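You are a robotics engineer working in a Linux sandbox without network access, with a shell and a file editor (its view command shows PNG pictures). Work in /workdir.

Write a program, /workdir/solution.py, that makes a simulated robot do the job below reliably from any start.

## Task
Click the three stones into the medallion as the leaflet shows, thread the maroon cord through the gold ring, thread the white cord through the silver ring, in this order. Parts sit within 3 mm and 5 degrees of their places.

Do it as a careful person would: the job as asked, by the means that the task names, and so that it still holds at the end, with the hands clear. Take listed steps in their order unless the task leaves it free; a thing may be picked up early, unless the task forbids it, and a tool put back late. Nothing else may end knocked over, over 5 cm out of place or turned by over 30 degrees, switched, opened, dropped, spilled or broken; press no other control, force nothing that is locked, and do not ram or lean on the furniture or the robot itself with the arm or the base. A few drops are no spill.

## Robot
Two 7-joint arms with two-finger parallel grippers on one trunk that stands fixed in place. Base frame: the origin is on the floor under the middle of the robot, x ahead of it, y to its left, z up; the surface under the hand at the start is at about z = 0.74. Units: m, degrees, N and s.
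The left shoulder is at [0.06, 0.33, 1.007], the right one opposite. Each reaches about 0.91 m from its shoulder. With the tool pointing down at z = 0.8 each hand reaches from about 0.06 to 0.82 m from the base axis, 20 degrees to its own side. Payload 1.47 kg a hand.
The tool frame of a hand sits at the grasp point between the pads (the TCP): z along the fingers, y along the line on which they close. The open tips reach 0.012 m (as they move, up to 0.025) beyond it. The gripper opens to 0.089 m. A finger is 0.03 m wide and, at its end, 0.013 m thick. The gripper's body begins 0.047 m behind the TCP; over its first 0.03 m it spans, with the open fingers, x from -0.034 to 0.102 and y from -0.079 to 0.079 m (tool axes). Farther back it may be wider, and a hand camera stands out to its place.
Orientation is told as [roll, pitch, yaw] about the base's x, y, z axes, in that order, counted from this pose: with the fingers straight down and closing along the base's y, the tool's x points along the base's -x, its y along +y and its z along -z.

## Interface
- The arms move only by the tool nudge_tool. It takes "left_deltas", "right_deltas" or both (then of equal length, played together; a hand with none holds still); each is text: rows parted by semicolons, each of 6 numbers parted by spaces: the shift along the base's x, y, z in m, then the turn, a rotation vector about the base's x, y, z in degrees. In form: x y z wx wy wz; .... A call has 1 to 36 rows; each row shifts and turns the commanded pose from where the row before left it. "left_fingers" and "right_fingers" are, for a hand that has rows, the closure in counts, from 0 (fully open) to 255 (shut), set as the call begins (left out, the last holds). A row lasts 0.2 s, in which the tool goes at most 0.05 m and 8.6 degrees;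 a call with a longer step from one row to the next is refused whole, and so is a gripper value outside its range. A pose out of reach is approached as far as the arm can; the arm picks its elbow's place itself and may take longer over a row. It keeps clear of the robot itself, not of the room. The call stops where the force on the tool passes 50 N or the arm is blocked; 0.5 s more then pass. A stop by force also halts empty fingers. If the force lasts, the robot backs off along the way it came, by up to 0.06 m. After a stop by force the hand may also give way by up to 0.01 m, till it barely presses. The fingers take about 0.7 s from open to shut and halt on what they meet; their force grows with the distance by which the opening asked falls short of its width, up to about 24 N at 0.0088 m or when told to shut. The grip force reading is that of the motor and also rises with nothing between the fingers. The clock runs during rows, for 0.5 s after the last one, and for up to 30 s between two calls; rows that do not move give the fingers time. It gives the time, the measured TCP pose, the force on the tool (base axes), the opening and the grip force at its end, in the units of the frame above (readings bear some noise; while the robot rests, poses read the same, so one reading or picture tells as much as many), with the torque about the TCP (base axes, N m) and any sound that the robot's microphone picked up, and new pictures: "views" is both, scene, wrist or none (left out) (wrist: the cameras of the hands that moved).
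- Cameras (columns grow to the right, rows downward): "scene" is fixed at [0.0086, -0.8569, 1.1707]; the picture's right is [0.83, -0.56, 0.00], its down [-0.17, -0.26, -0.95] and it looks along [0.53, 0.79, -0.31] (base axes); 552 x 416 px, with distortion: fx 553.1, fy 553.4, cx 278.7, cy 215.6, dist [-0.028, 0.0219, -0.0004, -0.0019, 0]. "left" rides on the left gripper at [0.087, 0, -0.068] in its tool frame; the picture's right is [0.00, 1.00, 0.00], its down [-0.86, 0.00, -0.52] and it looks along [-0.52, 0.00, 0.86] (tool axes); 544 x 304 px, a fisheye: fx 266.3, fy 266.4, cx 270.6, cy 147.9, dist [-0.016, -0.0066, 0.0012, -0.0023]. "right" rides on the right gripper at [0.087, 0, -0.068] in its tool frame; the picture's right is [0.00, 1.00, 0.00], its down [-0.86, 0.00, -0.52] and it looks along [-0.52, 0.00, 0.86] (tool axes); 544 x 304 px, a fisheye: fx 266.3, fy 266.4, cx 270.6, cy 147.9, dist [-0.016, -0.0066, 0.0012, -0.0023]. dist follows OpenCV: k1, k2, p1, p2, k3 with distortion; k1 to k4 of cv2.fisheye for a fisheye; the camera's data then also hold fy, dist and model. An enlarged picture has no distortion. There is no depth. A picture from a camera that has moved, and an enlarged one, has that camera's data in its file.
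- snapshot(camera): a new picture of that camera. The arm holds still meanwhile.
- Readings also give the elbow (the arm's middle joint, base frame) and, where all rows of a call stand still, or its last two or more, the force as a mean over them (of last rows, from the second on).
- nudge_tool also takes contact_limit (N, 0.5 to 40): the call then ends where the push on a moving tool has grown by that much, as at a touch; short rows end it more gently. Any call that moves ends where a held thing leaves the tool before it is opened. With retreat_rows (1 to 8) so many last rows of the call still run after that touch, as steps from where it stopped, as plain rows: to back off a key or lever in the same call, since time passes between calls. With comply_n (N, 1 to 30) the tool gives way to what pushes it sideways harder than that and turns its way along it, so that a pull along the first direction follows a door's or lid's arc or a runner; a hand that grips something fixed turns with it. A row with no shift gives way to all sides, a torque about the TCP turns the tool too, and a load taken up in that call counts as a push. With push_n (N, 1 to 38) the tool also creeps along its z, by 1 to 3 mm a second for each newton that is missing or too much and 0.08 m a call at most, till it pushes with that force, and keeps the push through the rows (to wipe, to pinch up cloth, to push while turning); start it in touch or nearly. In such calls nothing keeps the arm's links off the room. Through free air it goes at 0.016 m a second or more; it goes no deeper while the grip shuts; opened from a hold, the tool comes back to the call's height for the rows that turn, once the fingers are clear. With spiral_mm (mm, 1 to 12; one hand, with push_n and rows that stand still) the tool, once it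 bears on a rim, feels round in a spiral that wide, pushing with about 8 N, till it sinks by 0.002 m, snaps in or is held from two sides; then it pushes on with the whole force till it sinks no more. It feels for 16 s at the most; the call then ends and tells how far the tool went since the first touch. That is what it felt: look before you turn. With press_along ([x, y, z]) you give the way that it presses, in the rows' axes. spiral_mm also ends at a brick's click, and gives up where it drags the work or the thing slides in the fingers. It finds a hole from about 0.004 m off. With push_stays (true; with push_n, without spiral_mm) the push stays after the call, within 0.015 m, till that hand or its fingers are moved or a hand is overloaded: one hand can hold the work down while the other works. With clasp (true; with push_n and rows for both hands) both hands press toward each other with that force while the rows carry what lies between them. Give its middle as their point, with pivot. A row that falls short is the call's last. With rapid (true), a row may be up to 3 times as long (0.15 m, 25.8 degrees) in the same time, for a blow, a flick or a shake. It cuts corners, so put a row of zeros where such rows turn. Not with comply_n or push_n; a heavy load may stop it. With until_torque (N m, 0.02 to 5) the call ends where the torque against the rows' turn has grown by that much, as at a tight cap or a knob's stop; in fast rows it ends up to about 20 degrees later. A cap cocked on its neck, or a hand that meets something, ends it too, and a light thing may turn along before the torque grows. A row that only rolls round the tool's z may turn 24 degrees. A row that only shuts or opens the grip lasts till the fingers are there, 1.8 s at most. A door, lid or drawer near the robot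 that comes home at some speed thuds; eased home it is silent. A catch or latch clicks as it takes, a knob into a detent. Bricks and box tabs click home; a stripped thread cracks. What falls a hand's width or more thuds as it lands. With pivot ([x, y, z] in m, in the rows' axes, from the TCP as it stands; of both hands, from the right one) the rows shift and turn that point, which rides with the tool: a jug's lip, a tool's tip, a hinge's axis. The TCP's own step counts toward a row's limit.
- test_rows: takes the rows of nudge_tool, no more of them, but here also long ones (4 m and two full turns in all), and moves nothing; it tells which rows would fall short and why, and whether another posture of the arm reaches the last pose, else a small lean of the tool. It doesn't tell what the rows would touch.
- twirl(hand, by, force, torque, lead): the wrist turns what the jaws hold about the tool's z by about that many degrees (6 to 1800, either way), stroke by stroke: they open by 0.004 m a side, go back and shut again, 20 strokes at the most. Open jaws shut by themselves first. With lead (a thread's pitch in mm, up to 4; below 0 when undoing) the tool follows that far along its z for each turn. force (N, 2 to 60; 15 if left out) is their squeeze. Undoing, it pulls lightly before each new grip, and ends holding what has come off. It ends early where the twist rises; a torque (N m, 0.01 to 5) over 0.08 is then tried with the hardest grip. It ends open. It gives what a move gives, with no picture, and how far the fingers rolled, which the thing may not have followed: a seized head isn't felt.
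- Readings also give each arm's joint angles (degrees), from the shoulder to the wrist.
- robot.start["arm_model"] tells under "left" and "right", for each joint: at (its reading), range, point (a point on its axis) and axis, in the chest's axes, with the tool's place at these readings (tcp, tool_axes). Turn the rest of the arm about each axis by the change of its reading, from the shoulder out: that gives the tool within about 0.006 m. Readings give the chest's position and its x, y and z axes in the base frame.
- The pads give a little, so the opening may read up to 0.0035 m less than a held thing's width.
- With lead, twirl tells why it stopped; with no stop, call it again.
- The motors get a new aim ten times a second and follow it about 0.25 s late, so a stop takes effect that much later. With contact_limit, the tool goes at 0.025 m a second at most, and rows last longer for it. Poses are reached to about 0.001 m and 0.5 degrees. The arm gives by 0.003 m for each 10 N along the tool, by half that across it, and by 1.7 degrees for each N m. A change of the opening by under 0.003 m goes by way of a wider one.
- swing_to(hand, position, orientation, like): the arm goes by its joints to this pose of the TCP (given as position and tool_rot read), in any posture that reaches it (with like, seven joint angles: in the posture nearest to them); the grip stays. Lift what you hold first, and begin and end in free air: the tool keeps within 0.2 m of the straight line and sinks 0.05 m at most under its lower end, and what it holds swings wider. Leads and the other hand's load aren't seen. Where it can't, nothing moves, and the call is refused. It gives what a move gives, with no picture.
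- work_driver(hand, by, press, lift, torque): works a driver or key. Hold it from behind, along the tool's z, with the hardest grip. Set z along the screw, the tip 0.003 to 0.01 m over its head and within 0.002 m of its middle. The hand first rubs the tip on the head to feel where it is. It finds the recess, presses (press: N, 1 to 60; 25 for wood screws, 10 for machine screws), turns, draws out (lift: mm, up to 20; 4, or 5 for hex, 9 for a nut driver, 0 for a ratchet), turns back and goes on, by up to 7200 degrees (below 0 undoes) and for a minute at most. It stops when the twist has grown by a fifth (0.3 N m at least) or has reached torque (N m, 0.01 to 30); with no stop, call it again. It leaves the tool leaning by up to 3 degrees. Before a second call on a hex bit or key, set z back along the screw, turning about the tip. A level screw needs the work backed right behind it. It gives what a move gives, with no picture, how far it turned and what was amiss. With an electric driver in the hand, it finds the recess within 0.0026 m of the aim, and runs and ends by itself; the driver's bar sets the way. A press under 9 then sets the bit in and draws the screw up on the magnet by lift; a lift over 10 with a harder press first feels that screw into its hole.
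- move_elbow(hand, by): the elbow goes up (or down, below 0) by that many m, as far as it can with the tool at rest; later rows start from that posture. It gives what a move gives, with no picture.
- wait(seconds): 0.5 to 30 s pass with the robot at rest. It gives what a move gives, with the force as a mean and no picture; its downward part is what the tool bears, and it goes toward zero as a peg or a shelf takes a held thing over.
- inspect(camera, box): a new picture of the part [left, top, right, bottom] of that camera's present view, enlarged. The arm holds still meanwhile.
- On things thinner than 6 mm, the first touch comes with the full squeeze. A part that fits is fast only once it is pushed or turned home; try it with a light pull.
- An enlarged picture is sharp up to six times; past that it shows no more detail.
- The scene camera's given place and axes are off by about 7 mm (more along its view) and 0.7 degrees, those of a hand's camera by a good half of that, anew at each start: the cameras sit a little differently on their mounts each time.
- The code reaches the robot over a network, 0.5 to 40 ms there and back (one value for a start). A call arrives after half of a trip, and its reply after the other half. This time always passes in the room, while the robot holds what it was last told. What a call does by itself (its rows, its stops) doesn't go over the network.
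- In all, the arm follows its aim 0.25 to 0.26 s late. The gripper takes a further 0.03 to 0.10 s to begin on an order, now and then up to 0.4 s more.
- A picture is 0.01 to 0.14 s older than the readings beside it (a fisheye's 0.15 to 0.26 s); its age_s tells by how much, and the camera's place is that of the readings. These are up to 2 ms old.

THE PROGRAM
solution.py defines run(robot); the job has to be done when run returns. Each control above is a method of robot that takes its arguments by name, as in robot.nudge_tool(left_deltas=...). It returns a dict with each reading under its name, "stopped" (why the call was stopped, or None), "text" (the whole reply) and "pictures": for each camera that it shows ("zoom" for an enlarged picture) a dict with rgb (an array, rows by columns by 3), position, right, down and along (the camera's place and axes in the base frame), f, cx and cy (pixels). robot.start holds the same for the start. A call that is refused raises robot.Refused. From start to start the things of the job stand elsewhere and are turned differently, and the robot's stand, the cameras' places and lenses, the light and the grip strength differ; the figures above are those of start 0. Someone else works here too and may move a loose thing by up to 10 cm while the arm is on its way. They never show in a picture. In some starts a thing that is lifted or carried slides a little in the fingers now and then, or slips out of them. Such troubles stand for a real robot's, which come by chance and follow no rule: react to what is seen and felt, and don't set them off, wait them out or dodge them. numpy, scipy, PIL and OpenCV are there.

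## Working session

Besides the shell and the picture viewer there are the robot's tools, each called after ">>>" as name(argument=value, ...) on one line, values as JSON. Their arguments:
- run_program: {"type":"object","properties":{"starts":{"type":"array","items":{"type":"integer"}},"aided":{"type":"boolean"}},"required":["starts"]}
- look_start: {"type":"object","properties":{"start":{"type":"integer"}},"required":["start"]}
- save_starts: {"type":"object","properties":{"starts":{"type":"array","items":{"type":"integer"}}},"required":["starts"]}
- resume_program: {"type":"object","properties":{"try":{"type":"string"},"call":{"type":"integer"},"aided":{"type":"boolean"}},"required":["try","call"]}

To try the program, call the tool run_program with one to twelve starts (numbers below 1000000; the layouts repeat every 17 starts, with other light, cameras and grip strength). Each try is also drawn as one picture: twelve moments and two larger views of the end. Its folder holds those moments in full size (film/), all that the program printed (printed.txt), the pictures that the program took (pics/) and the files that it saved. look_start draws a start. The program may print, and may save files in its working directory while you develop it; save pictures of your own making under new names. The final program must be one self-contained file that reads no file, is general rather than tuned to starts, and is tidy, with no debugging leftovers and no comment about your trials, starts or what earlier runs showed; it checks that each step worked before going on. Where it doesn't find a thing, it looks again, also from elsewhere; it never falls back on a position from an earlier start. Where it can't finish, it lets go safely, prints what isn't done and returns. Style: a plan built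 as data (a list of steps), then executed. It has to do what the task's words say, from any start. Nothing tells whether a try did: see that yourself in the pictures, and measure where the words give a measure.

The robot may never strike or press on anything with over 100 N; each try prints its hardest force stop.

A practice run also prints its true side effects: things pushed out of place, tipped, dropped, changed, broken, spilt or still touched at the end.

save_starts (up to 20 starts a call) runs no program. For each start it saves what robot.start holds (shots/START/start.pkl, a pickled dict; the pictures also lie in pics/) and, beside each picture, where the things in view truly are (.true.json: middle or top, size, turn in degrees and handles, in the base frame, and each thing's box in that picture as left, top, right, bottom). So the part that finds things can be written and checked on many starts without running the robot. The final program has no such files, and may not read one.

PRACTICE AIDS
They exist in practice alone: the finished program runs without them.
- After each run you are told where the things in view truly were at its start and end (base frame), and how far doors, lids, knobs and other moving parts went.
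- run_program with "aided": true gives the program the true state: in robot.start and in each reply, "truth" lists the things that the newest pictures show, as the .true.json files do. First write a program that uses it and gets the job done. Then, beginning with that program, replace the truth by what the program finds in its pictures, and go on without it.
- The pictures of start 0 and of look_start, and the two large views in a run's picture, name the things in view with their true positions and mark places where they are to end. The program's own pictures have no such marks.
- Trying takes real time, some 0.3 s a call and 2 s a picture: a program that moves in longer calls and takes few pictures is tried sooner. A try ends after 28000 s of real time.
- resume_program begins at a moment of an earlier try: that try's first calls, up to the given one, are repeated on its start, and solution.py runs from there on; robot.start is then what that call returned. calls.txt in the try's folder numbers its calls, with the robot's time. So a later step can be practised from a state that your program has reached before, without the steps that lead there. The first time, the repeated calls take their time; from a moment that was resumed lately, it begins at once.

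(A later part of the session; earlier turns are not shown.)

```bash
cd /workdir && cat src/00_base.py src/10_medallion.py src/20_bench.py
```

```text
"""Click three stones into a medallion and thread a cord through each of its two rings.

Lengths are in metres, angles in degrees. A hand's pose is told by its TCP, its yaw (the
heading in which its camera looks) and its tilt (above zero the camera's side is raised).
"""
from contextlib import contextmanager, suppress
from dataclasses import dataclass
from itertools import product

import cv2
import numpy as np
from scipy.ndimage import binary_fill_holes, map_coordinates
from scipy.optimize import least_squares
from scipy.spatial.transform import Rotation

UP = np.array([0.0, 0.0, 1.0])

# The robot.
TIP = 0.0247                    # reach of the nearly shut fingertips beyond the TCP
FINGER_HALF = 0.015             # half of a finger's width
FINGER_THICK = 0.013
# Boxes that run on backward from a face: the spans of x and of |y|, and the face's z, in the tool frame.
GRIPPER = [(-0.017, 0.017, 0, 0.047, -0.005), (-0.012, 0.012, 0, 0.087, -0.044), (-0.034, 0.11, 0, 0.05, -0.047)]
SIGHT_LINE = (0, 0.075, 0, 0.012, 0)
CAMERA_AT = np.array([0.087, 0.0, -0.068])
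MOUNT_AXES = np.array([[0, -0.8558, -0.5173], [1, 0, 0], [0, -0.5173, 0.8558]])     # the camera's, as columns
CLEAR_SIGHT = 18.0              # angle from the tool's axis to the middle of the camera's free field
OUTWARD = {"left": 1, "right": -1}
YAW_RANGE = (0.0, 285.0)        # of either hand, counted toward its own side
TABLE_Z = 0.74


class Setback(Exception):
    """A try at a step went wrong."""


class Slipped(Setback):
    """The held thing left the fingers."""


def unit(vector):
    return vector / np.linalg.norm(vector)


def heading(yaw):
    angle = np.radians(yaw)
    return np.stack([np.cos(angle), np.sin(angle), 0 * angle], -1)


def bearing(vector):
    return float(np.degrees(np.arctan2(vector[1], vector[0])))


def flat_distance(a, b):
    return np.linalg.norm((np.asarray(a) - np.asarray(b))[..., :2], axis=-1)


def tool_axes(yaw, tilt=0.0, roll=0.0):
    """The tool's x, y and z axes as columns."""
    return Rotation.from_euler("xyz", [roll, tilt, yaw], degrees=True).as_matrix() @ np.diag([-1.0, 1.0, -1.0])


def gripper_room(balls, tcp, axes, opening, *more_boxes):
    """The room between the gripper, on its way in along its axis, and balls given as x, y, z and radius."""
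    x, y, z = ((balls[:, :3] - tcp) @ axes).T
    fingers = (-FINGER_HALF, FINGER_HALF, opening / 2, opening / 2 + FINGER_THICK, TIP)
    gaps = [np.linalg.norm([x - x.clip(x0, x1), abs(y) - abs(y).clip(y0, y1), (z - face).clip(0)], axis=0)
            for x0, x1, y0, y1, face in (fingers, *GRIPPER, *more_boxes)]
    return (np.min(gaps, axis=0) - balls[:, 3]).min(initial=1.0)


def disc(radius):
    size = 2 * int(round(radius)) + 1
    return cv2.getStructuringElement(cv2.MORPH_ELLIPSE, (size, size))


# ---------------------------------------------------------------------------------------------
# Pictures


class View:
    """A hand camera's picture, with its colours told relative to the yellow board.

    The three channels are logarithms of ratios, so shade and colour cast drop out of the first
    two: `green` is green against red, `blue` is blue against both, `light` is the brightness.
    """

    def __init__(self, picture, hand):
        self.picture, self.hand = picture, hand
        self.rgb = np.asarray(picture["rgb"])
        red, green, blue = np.log(cv2.GaussianBlur(self.rgb.astype(np.float32) + 4, (0, 0), 0.8)).transpose(2, 0, 1)
        channels = np.stack([green - red, blue - (red + green) / 2, (red + green) / 2])
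        yellow = (channels[0] > -0.35) & (channels[0] < 0.15) & (channels[2] > np.percentile(channels[2], 30))
        if yellow.sum() < 500:
            yellow[:] = True
        yellow &= channels[1] <= np.percentile(channels[1][yellow], 10) + 0.15
        self.green, self.blue, self.light = channels - np.median(channels[:, yellow], axis=1)[:, None, None]

    def camera(self, mount=None):
        """The camera's true place, and its axes (right, down, along) as rows."""
        mount = self.hand.mount if mount is None else mount
        axes = np.array([self.picture[name] for name in ("right", "down", "along")])
        return self.picture["position"] + mount[:3] @ axes, Rotation.from_rotvec(mount[3:]).as_matrix().T @ axes

    def project(self, points, mount=None):
        origin, axes = self.camera(mount)
        return to_pixels(self.picture, (points - origin) @ axes.T)

    def ray(self, pixel):
        """Origin and direction of the line of sight through a pixel of an enlarged picture."""
        origin, axes = self.camera()
        picture = self.picture
        return origin, unit(np.array([pixel[0] - picture["cx"], pixel[1] - picture["cy"], picture["f"]]) @ axes)

    def scale(self, point):
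        """Pixels for each metre at this point."""
        origin, axes = self.camera()
        return self.picture["f"] / ((point - origin) @ axes[2])

    @staticmethod
    def sample(channel, pixels, outside=0.0):
        return map_coordinates(channel, np.moveaxis(pixels, -1, 0)[::-1], order=1, cval=outside)


def to_pixels(lens, points):
    """Pixels of points that are given in the camera's axes."""
    across, depth = points[..., :2], points[..., 2:]
    if lens.get("model") == "fisheye":
        radius = np.linalg.norm(across, axis=-1, keepdims=True) + 1e-9
        angle = np.arctan2(radius, depth)
        bent = angle * (1 + sum(k * angle ** (2 * i + 2) for i, k in enumerate(lens["dist"])))
        across = across * bent / radius
    else:
        across = across / np.maximum(depth, 1e-3)
    return across * [lens["f"], lens.get("fy", lens["f"])] + [lens["cx"], lens["cy"]]


class Plan:
    """A view redrawn as seen from straight above, true to scale at one height."""

    def __init__(self, view, centre, half_size, pitch=0.001):
        self.pitch = pitch
        self.corner = np.array(centre, float) - [half_size[0], half_size[1], 0.0]
        cells = np.mgrid[:int(2 * half_size[0] / pitch), :int(2 * half_size[1] / pitch)]
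        self.points = self.point(np.stack([cells[1], cells[0]], -1))
        pixels = view.project(self.points)
        self.green, self.blue = view.sample(view.green, pixels), view.sample(view.blue, pixels, 1.0)
        self.light = view.sample(view.light, pixels, -3.0)
        self.bare = (self.blue < 0.2) & (abs(self.green) < 0.12)
        self.board = self._outline(self.bare)

    def _outline(self, bare):
        solid = cv2.morphologyEx(bare.astype(np.uint8), cv2.MORPH_OPEN, disc(0.012 / self.pitch))
        board = np.zeros_like(solid)
        if solid.any():
            cv2.fillConvexPoly(board, cv2.convexHull(cv2.findNonZero(solid)), 1)
        return board > 0

    def point(self, cell):
        """The place of a cell that is given as (column, row)."""
        cell = np.asarray(cell, float)
        return self.corner + np.stack([cell[..., 1], cell[..., 0], 0 * cell[..., 0]], -1) * self.pitch

    def at(self, channel, points):
        """A channel's values at these places."""
        return View.sample(np.asarray(channel, np.float32), (points - self.corner)[..., 1::-1] / self.pitch)


# ---------------------------------------------------------------------------------------------
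# The arms


class Hand:
    """One arm with its gripper and camera."""

    def __init__(self, robot, side, sounds):
        self.robot, self.side, self.sounds = robot, side, sounds
        self.outward = OUTWARD[side]
        self.shoulder = np.array([0.06, 0.33 * self.outward, 1.007])
        self.lens = robot.start["pictures"][side]
        self.mount = np.zeros(6)        # the camera's shift and turn on its mount, in its own axes
        self.read(robot.start)
        _, self.tilt, self.yaw = robot.start[side + "_tool_rot"]
        self.aim, self.aim_axes = self.position, self.axes

    def read(self, reply):
        roll, pitch, yaw = reply[self.side + "_tool_rot"]
        self.position, self.axes = np.array(reply[self.side + "_position"]), tool_axes(yaw, pitch, roll)
        self.width, joints = reply[self.side + "_width"], reply[self.side + "_joint angles"]
        self.fell_short = self.side + " hand out of reach" in reply["text"]
        self.twisted = self.fell_short or abs(joints[2]) > 50 or joints[5] < 0

    def call(self, control, **arguments):
        reply = getattr(self.robot, control)(**arguments)
        self.sounds += [line for line in reply["text"].splitlines() if line.startswith("heard")]
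        return reply

    def rows(self, poses):
        """The rows that lead from the commanded pose through poses given as (position, yaw, tilt)."""
        rows, position, axes = [], self.aim, self.aim_axes
        for next_position, yaw, tilt in poses:
            next_axes = tool_axes(yaw, tilt)
            turn = Rotation.from_matrix(next_axes @ axes.T).as_rotvec(degrees=True)
            rows.append(" ".join(f"{value:.6f}" for value in (*(next_position - position), *turn)))
            position, axes = next_position, next_axes
        return {self.side + "_deltas": "; ".join(rows)}

    def line(self, start, goal, step=0.04, eased=False):
        """Poses along the straight line between two poses; an eased line starts and ends softly."""
        turn = np.hypot(goal[1] - start[1], goal[2] - start[2])
        count = max(1, np.linalg.norm(goal[0] - start[0]) / step, turn / 6.5)
        count = int(np.ceil(max(8, 2 * count) if eased else count))
        shares = np.arange(1, count + 1) / count
        if eased:
            shares = shares - np.sin(2 * np.pi * shares) / (2 * np.pi)
        return [tuple(a + (b - a) * share for a, b in zip(start, goal)) for share in shares]

    @property
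    def pose(self):
        return self.aim, self.yaw, self.tilt

    def follow(self, poses, opening=None, **options):
        """Play the poses as rows. Only a move with a contact limit may end early."""
        if opening is not None:
            options[self.side + "_fingers"] = int(np.clip(255 - opening / 0.000349, 0, 255))
        for first in range(0, len(poses), 36):
            part = poses[first:first + 36]
            reply = self.call("nudge_tool", **self.rows(part), **options)
            self.read(reply)
            aim, self.yaw, self.tilt = part[-1]
            self.aim, self.aim_axes = aim + 0.3 * (self.position - aim), tool_axes(self.yaw, self.tilt)
            if reply["stopped"] or self.fell_short or "push_n" in options:
                self._adopt_reading()
            if "left the tool" in (reply["stopped"] or ""):
                raise Slipped("it slipped out of the fingers")
            if self.fell_short or (reply["stopped"] and "contact_limit" not in options):
                raise Setback(f"the {self.side} arm did not get all the way")
            if reply["stopped"]:
                return

    def swing(self, position, yaw):
        """Rise, and go by the joints to a pose with the fingers down and the arm in an upright plane."""
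        with suppress(Setback):
            self.rise(position[2] - 0.03)
        inward = -self.outward * bearing(position - self.shoulder)
        like = [inward, 0, 0, 110, 0, 75, yaw * self.outward + inward - 180]
        reply = self.call("swing_to", hand=self.side, position=list(position), orientation=[0, 0, yaw], like=like)
        self.read(reply)
        self.yaw = yaw
        self._adopt_reading()
        if reply["stopped"]:
            raise Setback(f"the {self.side} arm was stopped on its way")

    def _adopt_reading(self):
        """Take the measured pose as the commanded one."""
        self.aim, self.aim_axes = self.position, self.axes
        self.yaw += (bearing(self.axes[:, 1]) - 90 - self.yaw + 180) % 360 - 180
        self.tilt = float(np.degrees(np.arcsin(self.axes[2, 0])))

    def goal(self, position=None, yaw=None, tilt=None):
        return (self.aim if position is None else np.asarray(position, float),
                self.yaw if yaw is None else yaw, self.tilt if tilt is None else tilt)

    def move(self, position=None, yaw=None, tilt=None, step=0.04, eased=False, rest=0, **options):
        """Go straight to a pose and stand there for `rest` rows."""
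        goal = self.goal(position, yaw, tilt)
        self.follow(self.line(self.pose, goal, step, eased) + [goal] * rest, **options)

    def pass_through(self, corners, step=0.04, rest=0, **options):
        """Go straight from pose to pose."""
        lines = [self.line(start, end, step) for start, end in zip([self.pose, *corners], corners)]
        self.follow(sum(lines, []) + [corners[-1]] * rest, **options)

    def travel(self, position, yaw, tilt, floor, **options):
        """Go to a pose, crossing at the height `floor` or above it."""
        goal = self.goal(position, yaw, tilt)
        above = [(np.array([*pose[0][:2], max(pose[0][2], floor)]), *pose[1:]) for pose in (self.pose, goal)]
        self.pass_through([*above, goal], **options)

    def reaches(self, position, yaw, tilt):
        poses = self.line(self.pose, (position, yaw, tilt))[::-8][::-1]
        return "every row is in reach" in self.call("test_rows", **self.rows(poses))["text"]

    def strain(self, point):
        """How far a point is from where the arm is neither folded up nor stretched."""
        return abs(flat_distance(point, self.shoulder) - 0.41)

    def home_in(self, position):
        """Correct the hand's place until its reading agrees with this one."""
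        for _ in range(3):
            if abs(position - self.position).max() < 0.0006:
                break
            self.move(self.aim + 0.7 * (position - self.position), rest=1)

    def fingers(self, opening, **options):
        self.move(opening=opening, rest=3, **options)

    def rise(self, height, **options):
        """Go straight up to at least this height."""
        if self.aim[2] < height - 0.001:
            self.move([*self.aim[:2], height], **options)

    def wait(self, seconds):
        self.read(self.call("wait", seconds=seconds))

    def wrist_yaw(self, yaw):
        """This yaw as an angle within the wrist's range, or None if the wrist can't turn there."""
        turn = (yaw * self.outward - YAW_RANGE[0]) % 360 + YAW_RANGE[0]
        return turn * self.outward if turn <= YAW_RANGE[1] else None

    def view_position(self, target, distance, yaw, tilt):
        """The TCP's place from which the camera has the target in the middle of its free field."""
        slant = np.radians(CLEAR_SIGHT - tilt)
        sight = np.sin(slant) * heading(yaw) - np.cos(slant) * UP
        return target - distance * sight - tool_axes(yaw, tilt) @ CAMERA_AT

    def snapshot(self):
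        return View(self.call("snapshot", camera=self.side)["pictures"][self.side], self)

    def look(self, target, radius):
        """An enlarged view of what lies within the radius of the target."""
        seen = ((target - self.position) @ self.axes - CAMERA_AT) @ MOUNT_AXES
        height, width = np.shape(self.lens["rgb"])[:2]
        half = int(np.clip(self.lens["f"] * radius / np.linalg.norm(seen), 46, height // 2))
        column, row = np.clip(to_pixels(self.lens, seen), half, [width - half, height - half]).astype(int).tolist()
        box = [column - half, row - half, column + half, row + half]
        return View(self.call("inspect", camera=self.side, box=box)["pictures"]["zoom"], self)


# ---------------------------------------------------------------------------------------------
# The medallion

RING_SIDE = {"gold": 1, "silver": -1}   # along the medallion's y; its x runs through the cups
RING_OUT = 0.0387                       # from the medallion's middle to a ring's
RING_RADIUS = 0.0129                    # to the middle of the wire
RING_WIRE = 0.0035
RING_SLOPE = 30.0                       # a ring's outer side is raised by this much
RING_HEIGHT = 0.0685                    # above the board
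CUP_FLOOR = -0.0055                     # relative to the rings' middles
WIRE_ANGLES = np.arange(-150, 151, 7.5)


@dataclass
class Medallion:
    """The medallion's pose: the point midway between the rings' middles, and its yaw."""

    centre: np.ndarray
    yaw: float

    def point(self, local):
        return self.centre + np.asarray(local) @ Rotation.from_euler("z", self.yaw, degrees=True).as_matrix().T

    def in_ring(self, ring, outward=0.0, across=0.0, above=0.0):
        """Points that are given in the axes of a ring."""
        side, slope = RING_SIDE[ring], np.radians(RING_SLOPE)
        y = side * (RING_OUT + outward * np.cos(slope) - above * np.sin(slope))
        z = outward * np.sin(slope) + above * np.cos(slope)
        return self.point(np.stack(np.broadcast_arrays(across, y, z), -1))

    def wire(self, ring, angles):
        angles = np.radians(angles)
        return self.in_ring(ring, RING_RADIUS * np.cos(angles), RING_RADIUS * np.sin(angles))

    @property
    def board_z(self):
        return self.centre[2] - RING_HEIGHT

    def balls(self):
        """The medallion with its rings and its stand, as rows of x, y, z and radius."""
        plate = [at for at in product(np.arange(-0.024, 0.025, 0.004), repeat=2) if np.hypot(*at) < 0.0255]
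        parts = [(self.wire(ring, np.arange(0, 360, 15)), RING_WIRE / 2) for ring in RING_SIDE]
        parts += [(self.point([(*at, z) for at in plate for z in (-0.007, 0.004 - RING_HEIGHT)]), 0.004),
                  (self.point([(*at, -0.0095) for at in product((-0.023, 0.023), repeat=2)]), 0.006),
                  (self.point([(0, 0, -depth) for depth in np.arange(0.018, 0.06, 0.006)]), 0.01)]
        return np.array([[*point, radius] for points, radius in parts for point in points])

    def covers(self, view, points):
        """Whether the medallion or its stand lies in the lines of sight to these points."""
        origin, _ = view.camera()
        parts = [((0, 0, -0.003), 0.035)] + [((0, side * RING_OUT, 0), 0.018) for side in (1, -1)]
        parts += [((0, 0, -depth), 0.012) for depth in (0.02, 0.035, 0.05)] + [((0, 0, 0.004 - RING_HEIGHT), 0.03)]
        sights = (points - origin) / (points - origin)[..., 2:]
        return np.any([flat_distance(origin + sights * (self.point(at) - origin)[2], self.point(at)) < radius
                       for at, radius in parts], axis=0)


def ring_signal(picture, ring):
    """About one on the ring's metal and zero on the board."""
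    return np.clip(-picture.green / 0.11 if ring == "gold" else picture.blue / 0.7, -0.3, 1.2)


def spot_medallion(view, around):
    """The rough place of the medallion in a wide view, or None: the largest brownish patch."""
    plan = Plan(view, around, (0.3, 0.5), 0.002)
    board = cv2.erode(plan.board.astype(np.uint8), disc(0.015 / plan.pitch))
    brown = cv2.blur(np.clip(-plan.green, 0, 0.15) * board, (21, 21))
    _, strength, _, cell = cv2.minMaxLoc(brown)
    return plan.point(cell) if strength > 0.04 else None


def spot_rings(view, around):
    """The medallion's rough pose from a view from above, or None."""
    plan = Plan(view, around, (0.1, 0.1), 0.0008)
    radius = np.hypot(*np.mgrid[-24:25, -24:25]) * plan.pitch
    on, off = abs(radius - 0.012) < 0.0016, abs(abs(radius - 0.012) - 0.005) < 0.001
    kernel = on / on.sum() - off / off.sum()
    gold, silver = (cv2.filter2D(ring_signal(plan, ring), -1, kernel) for ring in ("gold", "silver"))
    _, silver_score, _, silver_cell = cv2.minMaxLoc(silver)
    rows, columns = np.indices(gold.shape)
    apart = np.hypot(columns - silver_cell[0], rows - silver_cell[1]) * plan.pitch
    _, gold_score, _, gold_cell = cv2.minMaxLoc(gold * (abs(apart - 2 * RING_OUT) < 0.012))
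    if min(silver_score, gold_score) < 0.2:
        return None
    gold_at, silver_at = plan.point(gold_cell), plan.point(silver_cell)
    return Medallion((gold_at + silver_at) / 2, (bearing(gold_at - silver_at) + 90) % 360 - 180)


def ring_marks(view, medallion, ring, reach):
    """Where the ring's wire shows against the board, within `reach` of where it is expected.

    Each row holds the angle on the ring, the pixel of the wire's middle and the wire's normal there.
    """
    signal, scale = ring_signal(view, ring), view.scale(medallion.in_ring(ring))
    pixels = view.project(medallion.wire(ring, WIRE_ANGLES))
    normals = (view.project(medallion.wire(ring, WIRE_ANGLES + 1)) - pixels)[:, ::-1] * [-1, 1]
    normals /= np.linalg.norm(normals, axis=1, keepdims=True)

    steps = np.arange(-reach, reach + 1e-6, 0.0005) * scale
    shifts = np.stack(np.meshgrid(steps, steps), -1).reshape(-1, 1, 2)
    inner, middle, outer = (view.sample(signal, pixels + shifts + side * RING_WIRE * scale * normals) for side in (-1, 0, 1))
    pixels = pixels + shifts[np.clip(middle - np.maximum(inner, outer), 0, 1).sum(axis=1).argmax()]

    offsets = np.linspace(-0.004, 0.004, 41) * scale
    profiles = view.sample(signal, pixels[:, None] + offsets[:, None] * normals[:, None], outside=1.0)
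    marks = []
    for angle, pixel, normal, profile in zip(WIRE_ANGLES, pixels, normals, profiles):
        sides = np.array([profile[:3].mean(), profile[-3:].mean()])
        if abs(sides).max() > 0.28 or profile.max() - sides.max() < 0.45:
            continue
        cover = np.clip(4 * (profile - sides.mean()) / (profile.max() - sides.mean()) - 1.2, 0, 1)
        solid = np.flatnonzero(cover > 0.5)
        cover[solid[0]:solid[-1]] = 1
        if abs(cover.sum() * 0.0002 - RING_WIRE) < 0.001:
            marks.append([angle, *(pixel + normal * (cover @ offsets) / cover.sum()), *normal])
    return np.array(marks).reshape(-1, 5)


def fit_medallion(medallion, views, reach, height_doubt, calibrate=False):
    """The medallion's pose that best explains its rings in these views, or None if they don't show.

    With `calibrate`, the place of the views' camera on its mount is fitted too, and kept.
    """
    hand = views[0].hand
    sightings = [(view, ring, ring_marks(view, medallion, ring, reach)) for view in views for ring in RING_SIDE]
    if any(sum(len(marks) for _, name, marks in sightings if name == ring) < 8 * len(views) for ring in RING_SIDE):
        return None

    def misses(state):
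        trial, mount = Medallion(state[:3], state[3]), state[4:] if calibrate else None
        return np.concatenate([
            ((view.project(trial.wire(ring, marks[:, 0]), mount) - marks[:, 1:3]) * marks[:, 3:]).sum(axis=1)
            / view.scale(medallion.centre) for view, ring, marks in sightings if len(marks)])

    def residuals(state):
        priors = [(state[2] - medallion.centre[2]) / height_doubt]
        if calibrate:
            priors += [*state[4:7] / 0.005, *state[7:] / np.radians(0.5)]
        return np.r_[misses(state) / 0.001, priors]

    start = np.r_[medallion.centre, medallion.yaw, hand.mount if calibrate else []]
    scales = np.r_[[0.001] * 3, 1.0, [0.001] * 3, [0.005] * 3][:len(start)]
    state = least_squares(residuals, start, x_scale=scales, loss="soft_l1", f_scale=0.5).x
    if np.median(abs(misses(state))) > 0.001:
        return None
    if calibrate:
        hand.mount = state[4:]
    fit_medallion.miss = misses(state); fit_medallion.sightings = sightings  # DEV
    return Medallion(state[:3], state[3])


# ---------------------------------------------------------------------------------------------
# The workplace

SEARCH_SPOTS = [(0.37, 0.0), (0.45, -0.2), (0.45, 0.2), (0.28, -0.2), (0.28, 0.2)]
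CALIBRATION_VIEWS = [(0.19, 10, -15), (0.19, 90, 30), (0.3, 90, 0), (0.19, 180, -15), (0.19, 180, 30)]


class Bench:
    """The two hands, what they have heard, and what is known of the medallion."""

    def __init__(self, robot):
        self.mishaps = (Setback, robot.Refused)
        self.sounds = []
        self.hands = {side: Hand(robot, side, self.sounds) for side in OUTWARD}
        self.active = list(self.hands.values())
        self.medallion = None
        self.headroom = 0.055

    @property
    def safe_z(self):
        """The TCP's height at which fingers and a held stone pass over everything."""
        return self.medallion.centre[2] + self.headroom if self.medallion else TABLE_Z + 0.2

    def heard(self, sound, since):
        return any(sound in line for line in self.sounds[since:])

    def park(self, hand):
        hand.swing([0.33, 0.47 * hand.outward, TABLE_Z + 0.33], 90 * hand.outward)

    def use(self, side):
        """This hand, in an easy posture and with the other one out of its way."""
        hand = self.hands[side]
        for other in self.active:
            if other is not hand:
                self.park(other)
        if self.active != [hand] or hand.twisted:
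            self.active = [hand]
            hand.swing([0.38, 0.05 * hand.outward, TABLE_Z + 0.31], 110 * hand.outward)
        return hand

    def best_hand(self, point):
        return self.use(min(self.hands, key=lambda side: self.hands[side].strain(point)))

    def face(self, hand, target, distance, yaw, tilt=CLEAR_SIGHT):
        """Bring the hand's camera to where it sees the target from this distance."""
        hand.travel(hand.view_position(target, distance, yaw, tilt), yaw, tilt, self.safe_z, rest=1)

    def track_medallion(self, *views):
        """Correct the medallion's pose, if both of its rings show in these views."""
        self.medallion = fit_medallion(self.medallion, views, 0.005, 0.0001) or self.medallion


def find_medallion(bench):
    """Find the medallion and both of its rings."""
    for x, y in SEARCH_SPOTS:
        hand = bench.use("left" if y > 0 else "right")
        spot = np.array([x, y, TABLE_Z + 0.06])
        bench.face(hand, spot, 0.38, 10 * hand.outward)
        rough = spot_medallion(hand.snapshot(), spot)
        if rough is None:
            continue
        rough = rough + 0.02 * UP
        bench.face(hand, rough, 0.24, 10 * hand.outward)
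        view = hand.look(rough, 0.09)
        guess = spot_rings(view, rough)
        bench.medallion = guess and fit_medallion(guess, [view], 0.004, 0.02)
        if bench.medallion:
            return
    raise Setback("the medallion was not found")


def calibrate(bench, side):
    """Look at the rings from all round, to learn their place and how the hand's camera sits."""
    hand = bench.use(side)
    for turn in (0, 35):
        views = []
        for distance, yaw, tilt in CALIBRATION_VIEWS:
            bench.face(hand, bench.medallion.centre, distance, (yaw + turn) * hand.outward, tilt)
            views.append(hand.look(bench.medallion.centre, 0.066))
        rough = fit_medallion(bench.medallion, views, 0.016, 0.02, calibrate=True)
        fine = rough and fit_medallion(rough, views, 0.002, 0.02, calibrate=True)
        if fine:
            bench.medallion = fine
            note("calibrated", side, fine.centre, fine.yaw, hand.mount * 1e3)  # DEV
            return
    raise Setback(f"the {side} camera does not see the rings")
```

```bash
cd /workdir && cat src/30_stones.py src/35_setting.py
```

```text
# ---------------------------------------------------------------------------------------------
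# Seeing the stones

STONE_WALL, STONE_HEIGHT = 0.0077, 0.011    # a stone is a cylinder with a shallow dome
OUTLINE_NORMALS = heading(np.arange(0, 360, 10))[:, :2]
BOARD_SPOTS = [(-0.08, 0), (-0.06, -0.18), (-0.06, 0.18), (0.08, -0.12), (0.08, 0.12)]


@dataclass(frozen=True)
class Stone:
    name: str
    radius: float
    cup_x: float    # its cup's place along the medallion

    def signal(self, picture):
        """About one on this stone and zero on the board."""
        if self.name == "red":
            value = -picture.green / 0.8
        elif self.name == "green":
            value = picture.green / 0.8 - np.maximum(picture.blue - picture.green - 0.5, 0)
        else:
            value = (picture.blue - 1.5 * np.maximum(picture.green - 0.3 * picture.blue, 0)) / 1.5
        return np.clip(value, 0, 1.5)

    def body(self, centre, axis=UP):
        """Points that span the stone, whose axis points to its dome."""
        across = unit(np.cross(axis, [0.36, 0.48, 0.8]))
        angles = np.radians(np.arange(0, 360, 7.5))[:, None]
        rim = self.radius * (np.cos(angles) * across + np.sin(angles) * np.cross(axis, across))
        dome = [(share, STONE_HEIGHT - (STONE_HEIGHT - STONE_WALL) * share ** 3) for share in (1, 0.85, 0.65, 0.35)]
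        return np.concatenate([centre + share * rim + (height - STONE_HEIGHT / 2) * axis for share, height in [(1, 0), *dome]])

    def seat(self, medallion):
        """The place of the stone's middle once it is clicked in."""
        return medallion.point([self.cup_x, 0, CUP_FLOOR + STONE_HEIGHT / 2])


# As on the leaflet: seen from above with the gold ring to the left, red is nearest and blue farthest.
GREEN, RED, BLUE = Stone("green", 0.010, 0.0), Stone("red", 0.0065, -0.0197), Stone("blue", 0.0065, 0.0197)
STONES = (GREEN, RED, BLUE)


@dataclass
class Lie:
    """How a stone lies. Its axis is known only where it rests on the board in plain sight."""

    stone: Stone
    centre: np.ndarray
    axis: np.ndarray | None
    neighbours: dict


def extents(pixels):
    """How far a set of pixels reaches in each direction."""
    return (pixels @ OUTLINE_NORMALS.T).max(axis=0)


def stone_outline(view, stone, near):
    """The pixels of the stone's outline in a close view, or None if it is not about there."""
    scale, expected = view.scale(near), view.project(near)
    mask = cv2.morphologyEx((stone.signal(view) > 0.22).astype(np.uint8), cv2.MORPH_CLOSE, disc(0.0008 * scale))
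    mask = cv2.morphologyEx(binary_fill_holes(mask).astype(np.uint8), cv2.MORPH_OPEN, disc(0.0028 * scale))
    full = np.pi * (stone.radius * scale) ** 2
    outlines = [contour[:, 0] for contour in cv2.findContours(mask, cv2.RETR_EXTERNAL, cv2.CHAIN_APPROX_NONE)[0]
                if 0.45 * full < cv2.contourArea(contour) < 1.9 * full
                and np.linalg.norm(contour[:, 0].mean(axis=0) - expected) < 0.02 * scale]
    return min(outlines, key=lambda outline: np.linalg.norm(outline.mean(axis=0) - expected), default=None)


def fit_outline(view, outline, stone, centre, axis):
    """The middle of a stone that lies with this axis at the height of the guess, and the fit's miss."""
    seen, scale = extents(outline), view.scale(centre)

    def misses(state):
        return (extents(view.project(stone.body(centre + [*state[:2], 0], axis))) - seen) / scale + state[2]

    fit = least_squares(misses, np.zeros(3), x_scale=0.001, loss="soft_l1", f_scale=0.0003)
    return centre + [*fit.x[:2], 0], np.sqrt(np.mean(fit.fun ** 2))


def glint(view, stone, centre):
    """How strongly a light is mirrored in a standing stone's top. Its dome glints, its flat foot does not."""
    top = [(x, y, STONE_WALL - STONE_HEIGHT / 2) for x, y in product(np.linspace(-0.7, 0.7, 29) * stone.radius, repeat=2)
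           if np.hypot(x, y) < 0.7 * stone.radius]
    white = view.sample(view.rgb.min(axis=2) + 15.0, view.project(centre + top))
    return np.log(white.max() / np.median(white))


def fit_rest(views, medallion, stone, near):
    """The middle and the axis of a stone that stands, is upside down or lies on its side; else the guess and None."""
    outlines = {view: stone_outline(view, stone, near) for view in views if not medallion.covers(view, stone.body(near)).any()}
    views = [view for view, outline in outlines.items() if outline is not None]
    if near[2] > medallion.board_z + 0.014 or len(views) < 2:
        return near, None

    def fit(axis):
        guess = np.array([*near[:2], medallion.board_z + (STONE_HEIGHT / 2 if axis[2] else stone.radius)])
        centres, misses = zip(*(fit_outline(view, outlines[view], stone, guess, axis) for view in views))
        return np.median(misses), centres, axis

    miss, centres, axis = min(map(fit, (UP, *heading(np.arange(0, 360, 10)))), key=lambda option: option[0])
    note("rest", stone.name, len(views), "up %.2f best %.2f" % (fit(UP)[0] * 1e3, miss * 1e3), axis.round(2), np.round([glint(view, stone, centre) for view, centre in zip(views, centres)], 1))  # DEV
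    if axis[2] and np.mean([glint(view, stone, centre) for view, centre in zip(views, centres)]) < 0.5:
        miss, centres, axis = fit(-UP)
    return (np.median(centres, axis=0), axis) if miss < 0.0005 else (near, None)


def survey(bench, around, reach):
    """Views of a place from all round, and the middle of each stone on which they agree."""
    hand, views = bench.best_hand(around), []
    for yaw in sorted((25, 105, 185, 265), reverse=abs(hand.yaw) > 145):
        bench.face(hand, around, 0.24, yaw * hand.outward, CLEAR_SIGHT - 35)
        views.append(hand.look(around, reach + 0.005))
    steps = np.arange(-reach, reach, 0.0015)
    heights = np.add.outer([bench.medallion.board_z, bench.medallion.centre[2] + CUP_FLOOR], np.arange(STONE_HEIGHT / 2, 0.02, 0.001))
    grid = np.stack(np.meshgrid(around[0] + steps, around[1] + steps, heights.ravel()), -1).reshape(-1, 3)
    pixels, found = [view.project(grid) for view in views], {}
    for stone in STONES:
        kernel = disc(0.85 * stone.radius * views[0].scale(around)).astype(np.float32)
        covers = [cv2.filter2D(np.clip(2.5 * stone.signal(view) - 1.1, 0, 1), -1, kernel / kernel.sum()) for view in views]
        votes = np.array([View.sample(cover, at) for cover, at in zip(covers, pixels)])
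        total = votes.sum(axis=0)
        if np.sort(votes[:, total.argmax()])[-2] > 0.5:
            found[stone] = grid[total > total.max() - 0.1].mean(axis=0)
            note("seen", stone.name, (found[stone] - bench.medallion.centre) * 1e3, votes[:, total.argmax()].round(2))  # DEV
    return views, found


def survey_medallion(bench):
    """The middle of each stone that is on the medallion or beneath it."""
    views, found = survey(bench, bench.medallion.centre - RING_HEIGHT / 2 * UP, 0.075)
    bench.track_medallion(*views)
    return found


def spot_stone(bench, stone, x, y):
    """The stone's rough middle from a wide view of the board, or None."""
    medallion = bench.medallion
    spot = medallion.centre + [x, y, STONE_HEIGHT / 2 - RING_HEIGHT]
    hand = bench.use(bench.active[0].side) if y == 0 else bench.best_hand(spot)
    bench.face(hand, spot, 0.36, 180 * hand.outward)
    view = hand.snapshot()
    plan = Plan(view, [*medallion.centre[:2], spot[2]], (0.25, 0.45), 0.0015)
    radius = np.hypot(*np.mgrid[-14:15, -14:15]) * plan.pitch - stone.radius
    on, off = radius < -0.002, abs(radius - 0.007) < 0.002
    score = cv2.filter2D(stone.signal(plan), -1, on / on.sum() - 2 * off / off.sum())
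    _, best, _, cell = cv2.minMaxLoc(score * plan.board * ~medallion.covers(view, plan.points))
    note("spot", stone.name, round(best, 2), plan.point(cell))  # DEV
    return plan.point(cell) if best > 0.3 else None


def rough_places(bench, stone):
    """Where the stone shows, or None, for one place after another that is searched."""
    yield spot_stone(bench, stone, *BOARD_SPOTS[0])
    yield survey_medallion(bench).get(stone)
    for spot in BOARD_SPOTS[1:]:
        yield spot_stone(bench, stone, *spot)


def find_stone(bench, stone):
    """Search for the stone, and look at it from all round. Returns how it lies."""
    for rough in rough_places(bench, stone):
        views, found = ([], {}) if rough is None else survey(bench, rough, 0.045)
        if stone in found:
            return Lie(stone, *fit_rest(views, bench.medallion, stone, found.pop(stone)), found)
    raise Setback(f"the {stone.name} stone was not found")


def measure_slide(hand, stone, centre):
    """How far a held stone has moved from this place, across the line of sight; zero if unclear."""
    view = hand.look(centre, 0.02)
    expected, scale = view.project(stone.body(centre)), view.scale(centre)
    left, right = (expected[:, 0].mean() + np.array([-0.3, 0.3]) * stone.radius * scale).astype(int)
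    covered = np.clip(view.blue - 0.2 + np.abs(view.green), 0, 0.3)[:, left:right].mean(axis=1) / 0.3
    shifts, gaps = np.arange(-0.007, 0.007, 0.0001), np.array([-0.0012, -0.0006, -0.0002, 0.0002, 0.0006, 0.0012])
    score = sum(np.interp(edge + (shifts[:, None] + gaps) * scale, np.arange(len(covered)), covered) @ np.sign(gaps) * inward
                for edge, inward in ((expected[:, 1].min(), 1), (expected[:, 1].max(), -1)))
    slide = shifts[score > score.max() - 0.2].mean() * view.camera()[1][1] @ hand.axes
    note("held", stone.name, slide * 1e3, "score %.1f" % score.max())  # DEV
    return slide * [1, 0, 1] * (score.max() > 2.5)


# ---------------------------------------------------------------------------------------------
# Setting the stones

TAPS = 0.0013 * np.array([(0, 0), (1, 0), (-1, 0), (0, 1), (0, -1), (2, 0), (-2, 0), (1, 1), (-1, -1), (1, -1), (-1, 1)])


@dataclass(frozen=True)
class Hold:
    """A way to hold a stone."""

    tilt: float         # of the hand as it takes the stone
    lead: float         # how far ahead of the TCP the stone's middle is
    bite: float         # how far the fingertips reach past that middle
    turn: float = 0.0   # how much further the hand tilts before it puts the stone down
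    for_cup: bool = False

    @property
    def offset(self):
        """The stone's middle in the tool frame."""
        return np.array([-self.lead, 0.0, TIP - self.bite])


# A stone in a side cup is held off the fingers' middle, so that they keep clear of the large one.
FOR_CUP = {stone: Hold(0, 0.007 if stone.cup_x else 0.0, 0.001, for_cup=True) for stone in STONES}
TO_STAND_UP = Hold(0, 0.008, 0.0035, turn=65)
TO_TIP_OVER = Hold(-15, 0.0, 0.0006, turn=80)
TO_SHIFT = [Hold(0, 0.0, 0.003), Hold(0, 0.008, 0.003), Hold(0, -0.008, 0.003),
            Hold(-20, -0.009, 0.0025), Hold(25, 0.009, 0.002), Hold(45, 0.01, 0.0014)]


@dataclass
class Grasp:
    """How a hand takes a stone: `centre` is where it lay, `offset` where it is in the tool frame."""

    hand: Hand
    stone: Stone
    hold: Hold
    yaw: float
    opening: float
    centre: np.ndarray
    offset: np.ndarray

    def tcp(self, centre, yaw, tilt):
        """The TCP's place that puts the held stone's middle there."""
        return centre - tool_axes(yaw, tilt) @ self.offset

    def place(self, back):
        """The TCP's place on the way in, this far short of the stone."""
        return self.tcp(self.centre, self.yaw, self.hold.tilt) - back * tool_axes(self.yaw, self.hold.tilt)[:, 2]

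    @property
    def holds(self):
        return STONE_HEIGHT - 0.003 < self.hand.width < 2 * self.stone.radius + 0.0022

    def let_go(self):
        self.hand.fingers(2 * self.stone.radius + 0.008)
        self.hand.move(self.hand.aim + 0.03 * UP, step=0.008)


def choose_grasp(bench, lie, holds, yaws=range(0, 360, 10)):
    """The roomiest grasp in one of these ways and at one of these yaws, or None if there is none."""
    neighbours = [[*centre, other.radius + 0.001] for other, centre in lie.neighbours.items()]
    balls = np.array([*bench.medallion.balls(), *neighbours])
    balls = balls[balls[:, 2] + balls[:, 3] > lie.centre[2] - 0.002]
    options = []
    for hand, hold, yaw, spare in product(bench.hands.values(), holds, yaws, (0.007, 0.004)):
        if hand.wrist_yaw(yaw) is None:
            continue
        grasp = Grasp(hand, lie.stone, hold, hand.wrist_yaw(yaw), 2 * (lie.stone.radius + spare), lie.centre, hold.offset)
        room = gripper_room(balls, grasp.place(0), tool_axes(yaw, hold.tilt), grasp.opening, *[SIGHT_LINE] * hold.for_cup)
        effort = 0.02 * hand.strain(lie.centre) + 0.00001 * abs(abs(grasp.yaw) - 130) + 0.0001 * abs(hold.tilt) + 0.1 * abs(hold.lead)
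        if room > 0.0015:
            options.append((effort - min(room, spare) - 0.3 * min(room, 0.015), grasp))
    for _, grasp in sorted(options, key=lambda option: option[0])[:20]:
        if bench.use(grasp.hand.side).reaches(grasp.place(0), grasp.yaw, grasp.hold.tilt):
            note("choose", grasp.hand.side, grasp.yaw, grasp.hold, grasp.opening, "room %.1f" % (1e3 * gripper_room(balls, grasp.place(0), tool_axes(grasp.yaw, grasp.hold.tilt), grasp.opening)))  # DEV
            return grasp
    return None


def look_again(grasp):
    """Correct the place of an upright stone from a view on the way down to it."""
    view = grasp.hand.look(grasp.centre, 0.025)
    outline = stone_outline(view, grasp.stone, grasp.centre)
    centre, miss = (None, np.inf) if outline is None else fit_outline(view, outline, grasp.stone, grasp.centre, UP)
    note("again", centre is not None and (centre - grasp.centre) * 1e3, "miss %.2f" % (miss * 1e3))  # DEV
    if miss > 0.0006 or flat_distance(centre, grasp.centre) > 0.007:
        raise Setback("the stone does not stand where it was seen")
    grasp.centre = centre


def take(bench, grasp):
    """Close the fingers on the stone."""
    hand, diameter = grasp.hand, 2 * grasp.stone.radius
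    hand.travel(grasp.place(0.095), grasp.yaw, grasp.hold.tilt, bench.safe_z, opening=grasp.opening, rest=1)
    for back, next_back, pace in ((0.095, 0.018, {"step": 0.02}), (0.018, 0.0, {"step": 0.004, "contact_limit": 3})):
        if grasp.hold.for_cup:
            look_again(grasp)
        hand.pass_through([hand.goal(grasp.place(back)), hand.goal(grasp.place(next_back))], rest=1, **pace)
    if np.linalg.norm(hand.position - grasp.place(0)) > 0.003:
        hand.move(grasp.place(0.095))
        raise Setback("the fingers met something on their way to the stone")
    hand.home_in(grasp.place(0))
    for opening in (diameter - 0.002, diameter + 0.004, 0):    # the first, light grip centres it
        hand.fingers(opening)
    grasp.offset = (grasp.centre - hand.position) @ hand.axes * [1, 0, 1]
    note("grasp", hand.side, grasp.yaw, grasp.offset * 1e3, hand.width)  # DEV
    if not grasp.holds:
        hand.move(grasp.place(0.095), opening=grasp.opening)
        raise Setback("the fingers did not close on the stone")


def carry(bench, grasp, centre, yaw, tilt):
    """Carry the held stone to a place, going round the medallion rather than over it."""
    hand, middle = grasp.hand, bench.medallion.centre
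    inward = hand.axes[:, 2]
    start, goal = hand.aim + inward * (bench.safe_z - hand.aim[2]) / inward[2], grasp.tcp(centre, yaw, tilt)
    first = bearing(start - middle)
    last = first + (bearing(goal - middle) - first + 180) % 360 - 180
    steps = np.linspace([flat_distance(start, middle), first, hand.yaw], [flat_distance(goal, middle), last, yaw], 5)
    arc = [(middle + radius * heading(angle) + bench.headroom * UP, turn, 0) for radius, angle, turn in steps]
    hand.pass_through([hand.goal(start), *arc, (arc[-1][0], yaw, tilt), (goal, yaw, tilt)], step=0.025, rest=2)


def put_down(bench, grasp):
    """Lower the held stone until it or a finger touches, and let go."""
    hand = grasp.hand
    drop = (hand.position + hand.axes @ grasp.offset)[2] - bench.medallion.board_z - 0.001
    hand.move(hand.aim - drop * UP, step=0.002, contact_limit=2)
    note("down", ((hand.position + hand.axes @ grasp.offset)[2] - bench.medallion.board_z) * 1e3, hand.width)  # DEV
    grasp.let_go()


@contextmanager
def holding(bench, grasp):
    """Take a stone, and put it back if what is done with it goes wrong."""
    take(bench, grasp)
    try:
        yield
    except bench.mishaps:
        if grasp.holds:
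            with suppress(*bench.mishaps):
                carry(bench, grasp, grasp.centre + 0.015 * UP, grasp.yaw, grasp.hold.tilt)
        if grasp.holds:
            put_down(bench, grasp)
        raise


def free_spot(bench, hand):
    """A bare place for a stone on the board, beyond the medallion and on the hand's side."""
    around = bench.medallion.centre + [0.1, 0.13 * hand.outward, STONE_HEIGHT / 2 - RING_HEIGHT]
    bench.face(hand, around, 0.3, 105 * hand.outward)
    plan = Plan(hand.look(around, 0.14), around, (0.09, 0.1), 0.002)
    room = cv2.distanceTransform(cv2.medianBlur(plan.bare.astype(np.uint8), 3), cv2.DIST_L2, 3)
    near = (abs(plan.points - around)[..., :2] < [0.012, 0.04]).all(axis=-1)
    return plan.point(cv2.minMaxLoc(room * near)[3])


def shift_stone(bench, lie):
    """Move a stone to a free place, and turn it toward upright on the way where there is room for that."""
    grasp = None
    if lie.axis is not None and lie.axis[2] < 0:
        grasp = choose_grasp(bench, lie, [TO_TIP_OVER])
    elif lie.axis is not None and lie.axis[2] == 0:
        grasp = choose_grasp(bench, lie, [TO_STAND_UP], [bearing(-lie.axis)])
    grasp = grasp or choose_grasp(bench, lie, TO_SHIFT)
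    if grasp is None:
        raise Setback("the fingers have no room round the stone")
    spot = free_spot(bench, grasp.hand)
    with holding(bench, grasp):
        carry(bench, grasp, spot + 0.018 * UP, 105 * grasp.hand.outward, grasp.hold.tilt + grasp.hold.turn)
        put_down(bench, grasp)


def cup_yaw(bench, hand, stone):
    """The yaw at which the hand comes to a cup from the medallion's rim."""
    return bench.medallion.yaw + (180 * hand.outward if stone.cup_x >= 0 else 0)


def bring_to_cup(bench, grasp):
    """Carry the held stone to the medallion's side, see how it sits in the fingers, and move it over its cup."""
    hand, stone = grasp.hand, grasp.stone
    middle, yaw = bench.medallion.centre, cup_yaw(bench, hand, stone)
    aside = heading(yaw + 90) * np.copysign(0.05, (hand.aim - middle) @ heading(yaw + 90))
    carry(bench, grasp, middle - 0.075 * heading(yaw) + aside + 0.018 * UP, yaw, 0)
    slide = measure_slide(hand, stone, hand.position + hand.axes @ grasp.offset)
    if not grasp.holds or np.linalg.norm(slide) > 0.004:
        raise Setback("the stone has moved in the fingers")
    grasp.offset = grasp.offset + slide
    hand.move(grasp.tcp(stone.seat(bench.medallion) + 0.015 * UP, yaw, 0), step=0.015, rest=2)
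    bench.track_medallion(hand.look(middle, 0.062))
    note("track", bench.medallion.centre, bench.medallion.yaw)  # DEV


def click_in(bench, grasp):
    """Lower the held stone into its cup, feeling round for it by taps, until it snaps in."""
    hand, since = grasp.hand, len(bench.sounds)
    seated = grasp.tcp(grasp.stone.seat(bench.medallion), hand.yaw, 0)
    for tap in TAPS:
        above = seated + hand.axes[:, :2] @ tap + 0.005 * UP
        hand.move(above, step=0.005, rest=1)
        hand.home_in(above)
        hand.move(hand.aim - 0.009 * UP, step=0.0008, contact_limit=4)
        note("touch", (hand.position - seated) * 1e3, bench.sounds[since:])  # DEV
        if bench.heard("snap", since):
            return grasp.let_go()
        hand.rise(above[2], step=0.005)
    raise Setback("the stone did not snap in")


def press_stone(bench, stone):
    """Press a stone that lies in its cup with the shut fingertips. Returns whether it snapped in."""
    hand, since = bench.best_hand(bench.medallion.centre), len(bench.sounds)
    yaw = cup_yaw(bench, hand, stone)
    pressed = stone.seat(bench.medallion) + (STONE_HEIGHT / 2 + TIP) * UP - FOR_CUP[stone].lead * heading(yaw)
    hand.travel(pressed + 0.01 * UP, yaw, 0, bench.safe_z, opening=0, rest=4)
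    hand.move(pressed - 0.004 * UP, step=0.0008, contact_limit=4)
    note("press", stone.name, (hand.position - pressed) * 1e3, bench.sounds[since:])  # DEV
    hand.move(pressed + 0.02 * UP, step=0.01)
    return bench.heard("snap", since)


def in_cup(bench, stone, centre):
    return centre is not None and np.linalg.norm(centre - stone.seat(bench.medallion)) < 0.004


def set_stone(bench, stone):
    """Click a stone into its cup; one that can't be taken upright as it lies is moved first."""
    since = len(bench.sounds)
    for _ in range(6):
        lie = find_stone(bench, stone)
        if in_cup(bench, stone, lie.centre) and (bench.heard("snap", since) or press_stone(bench, stone)):
            return
        upright = lie.axis is not None and lie.axis[2] > 0
        grasp = choose_grasp(bench, lie, [FOR_CUP[stone]]) if upright else None
        try:
            if grasp:
                with holding(bench, grasp):
                    bring_to_cup(bench, grasp)
                    return click_in(bench, grasp)
            shift_stone(bench, lie)
        except Slipped:
            print(f"The {stone.name} stone slipped out of the fingers.")
            note("SLIPPED")  # DEV
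    raise Setback("the stone could not be taken upright")


def check_stones(bench):
    """See that every stone is in its cup, and press them home again if one was heard to pop out."""
    found = survey_medallion(bench)
    astray = [stone for stone in STONES if not in_cup(bench, stone, found.get(stone))]
    for stone in astray:
        set_stone(bench, stone)
    if astray:
        raise Setback("a stone had left its cup")
    if bench.heard("pop", 0):
        for stone in STONES:
            press_stone(bench, stone)
        bench.sounds.clear()
```

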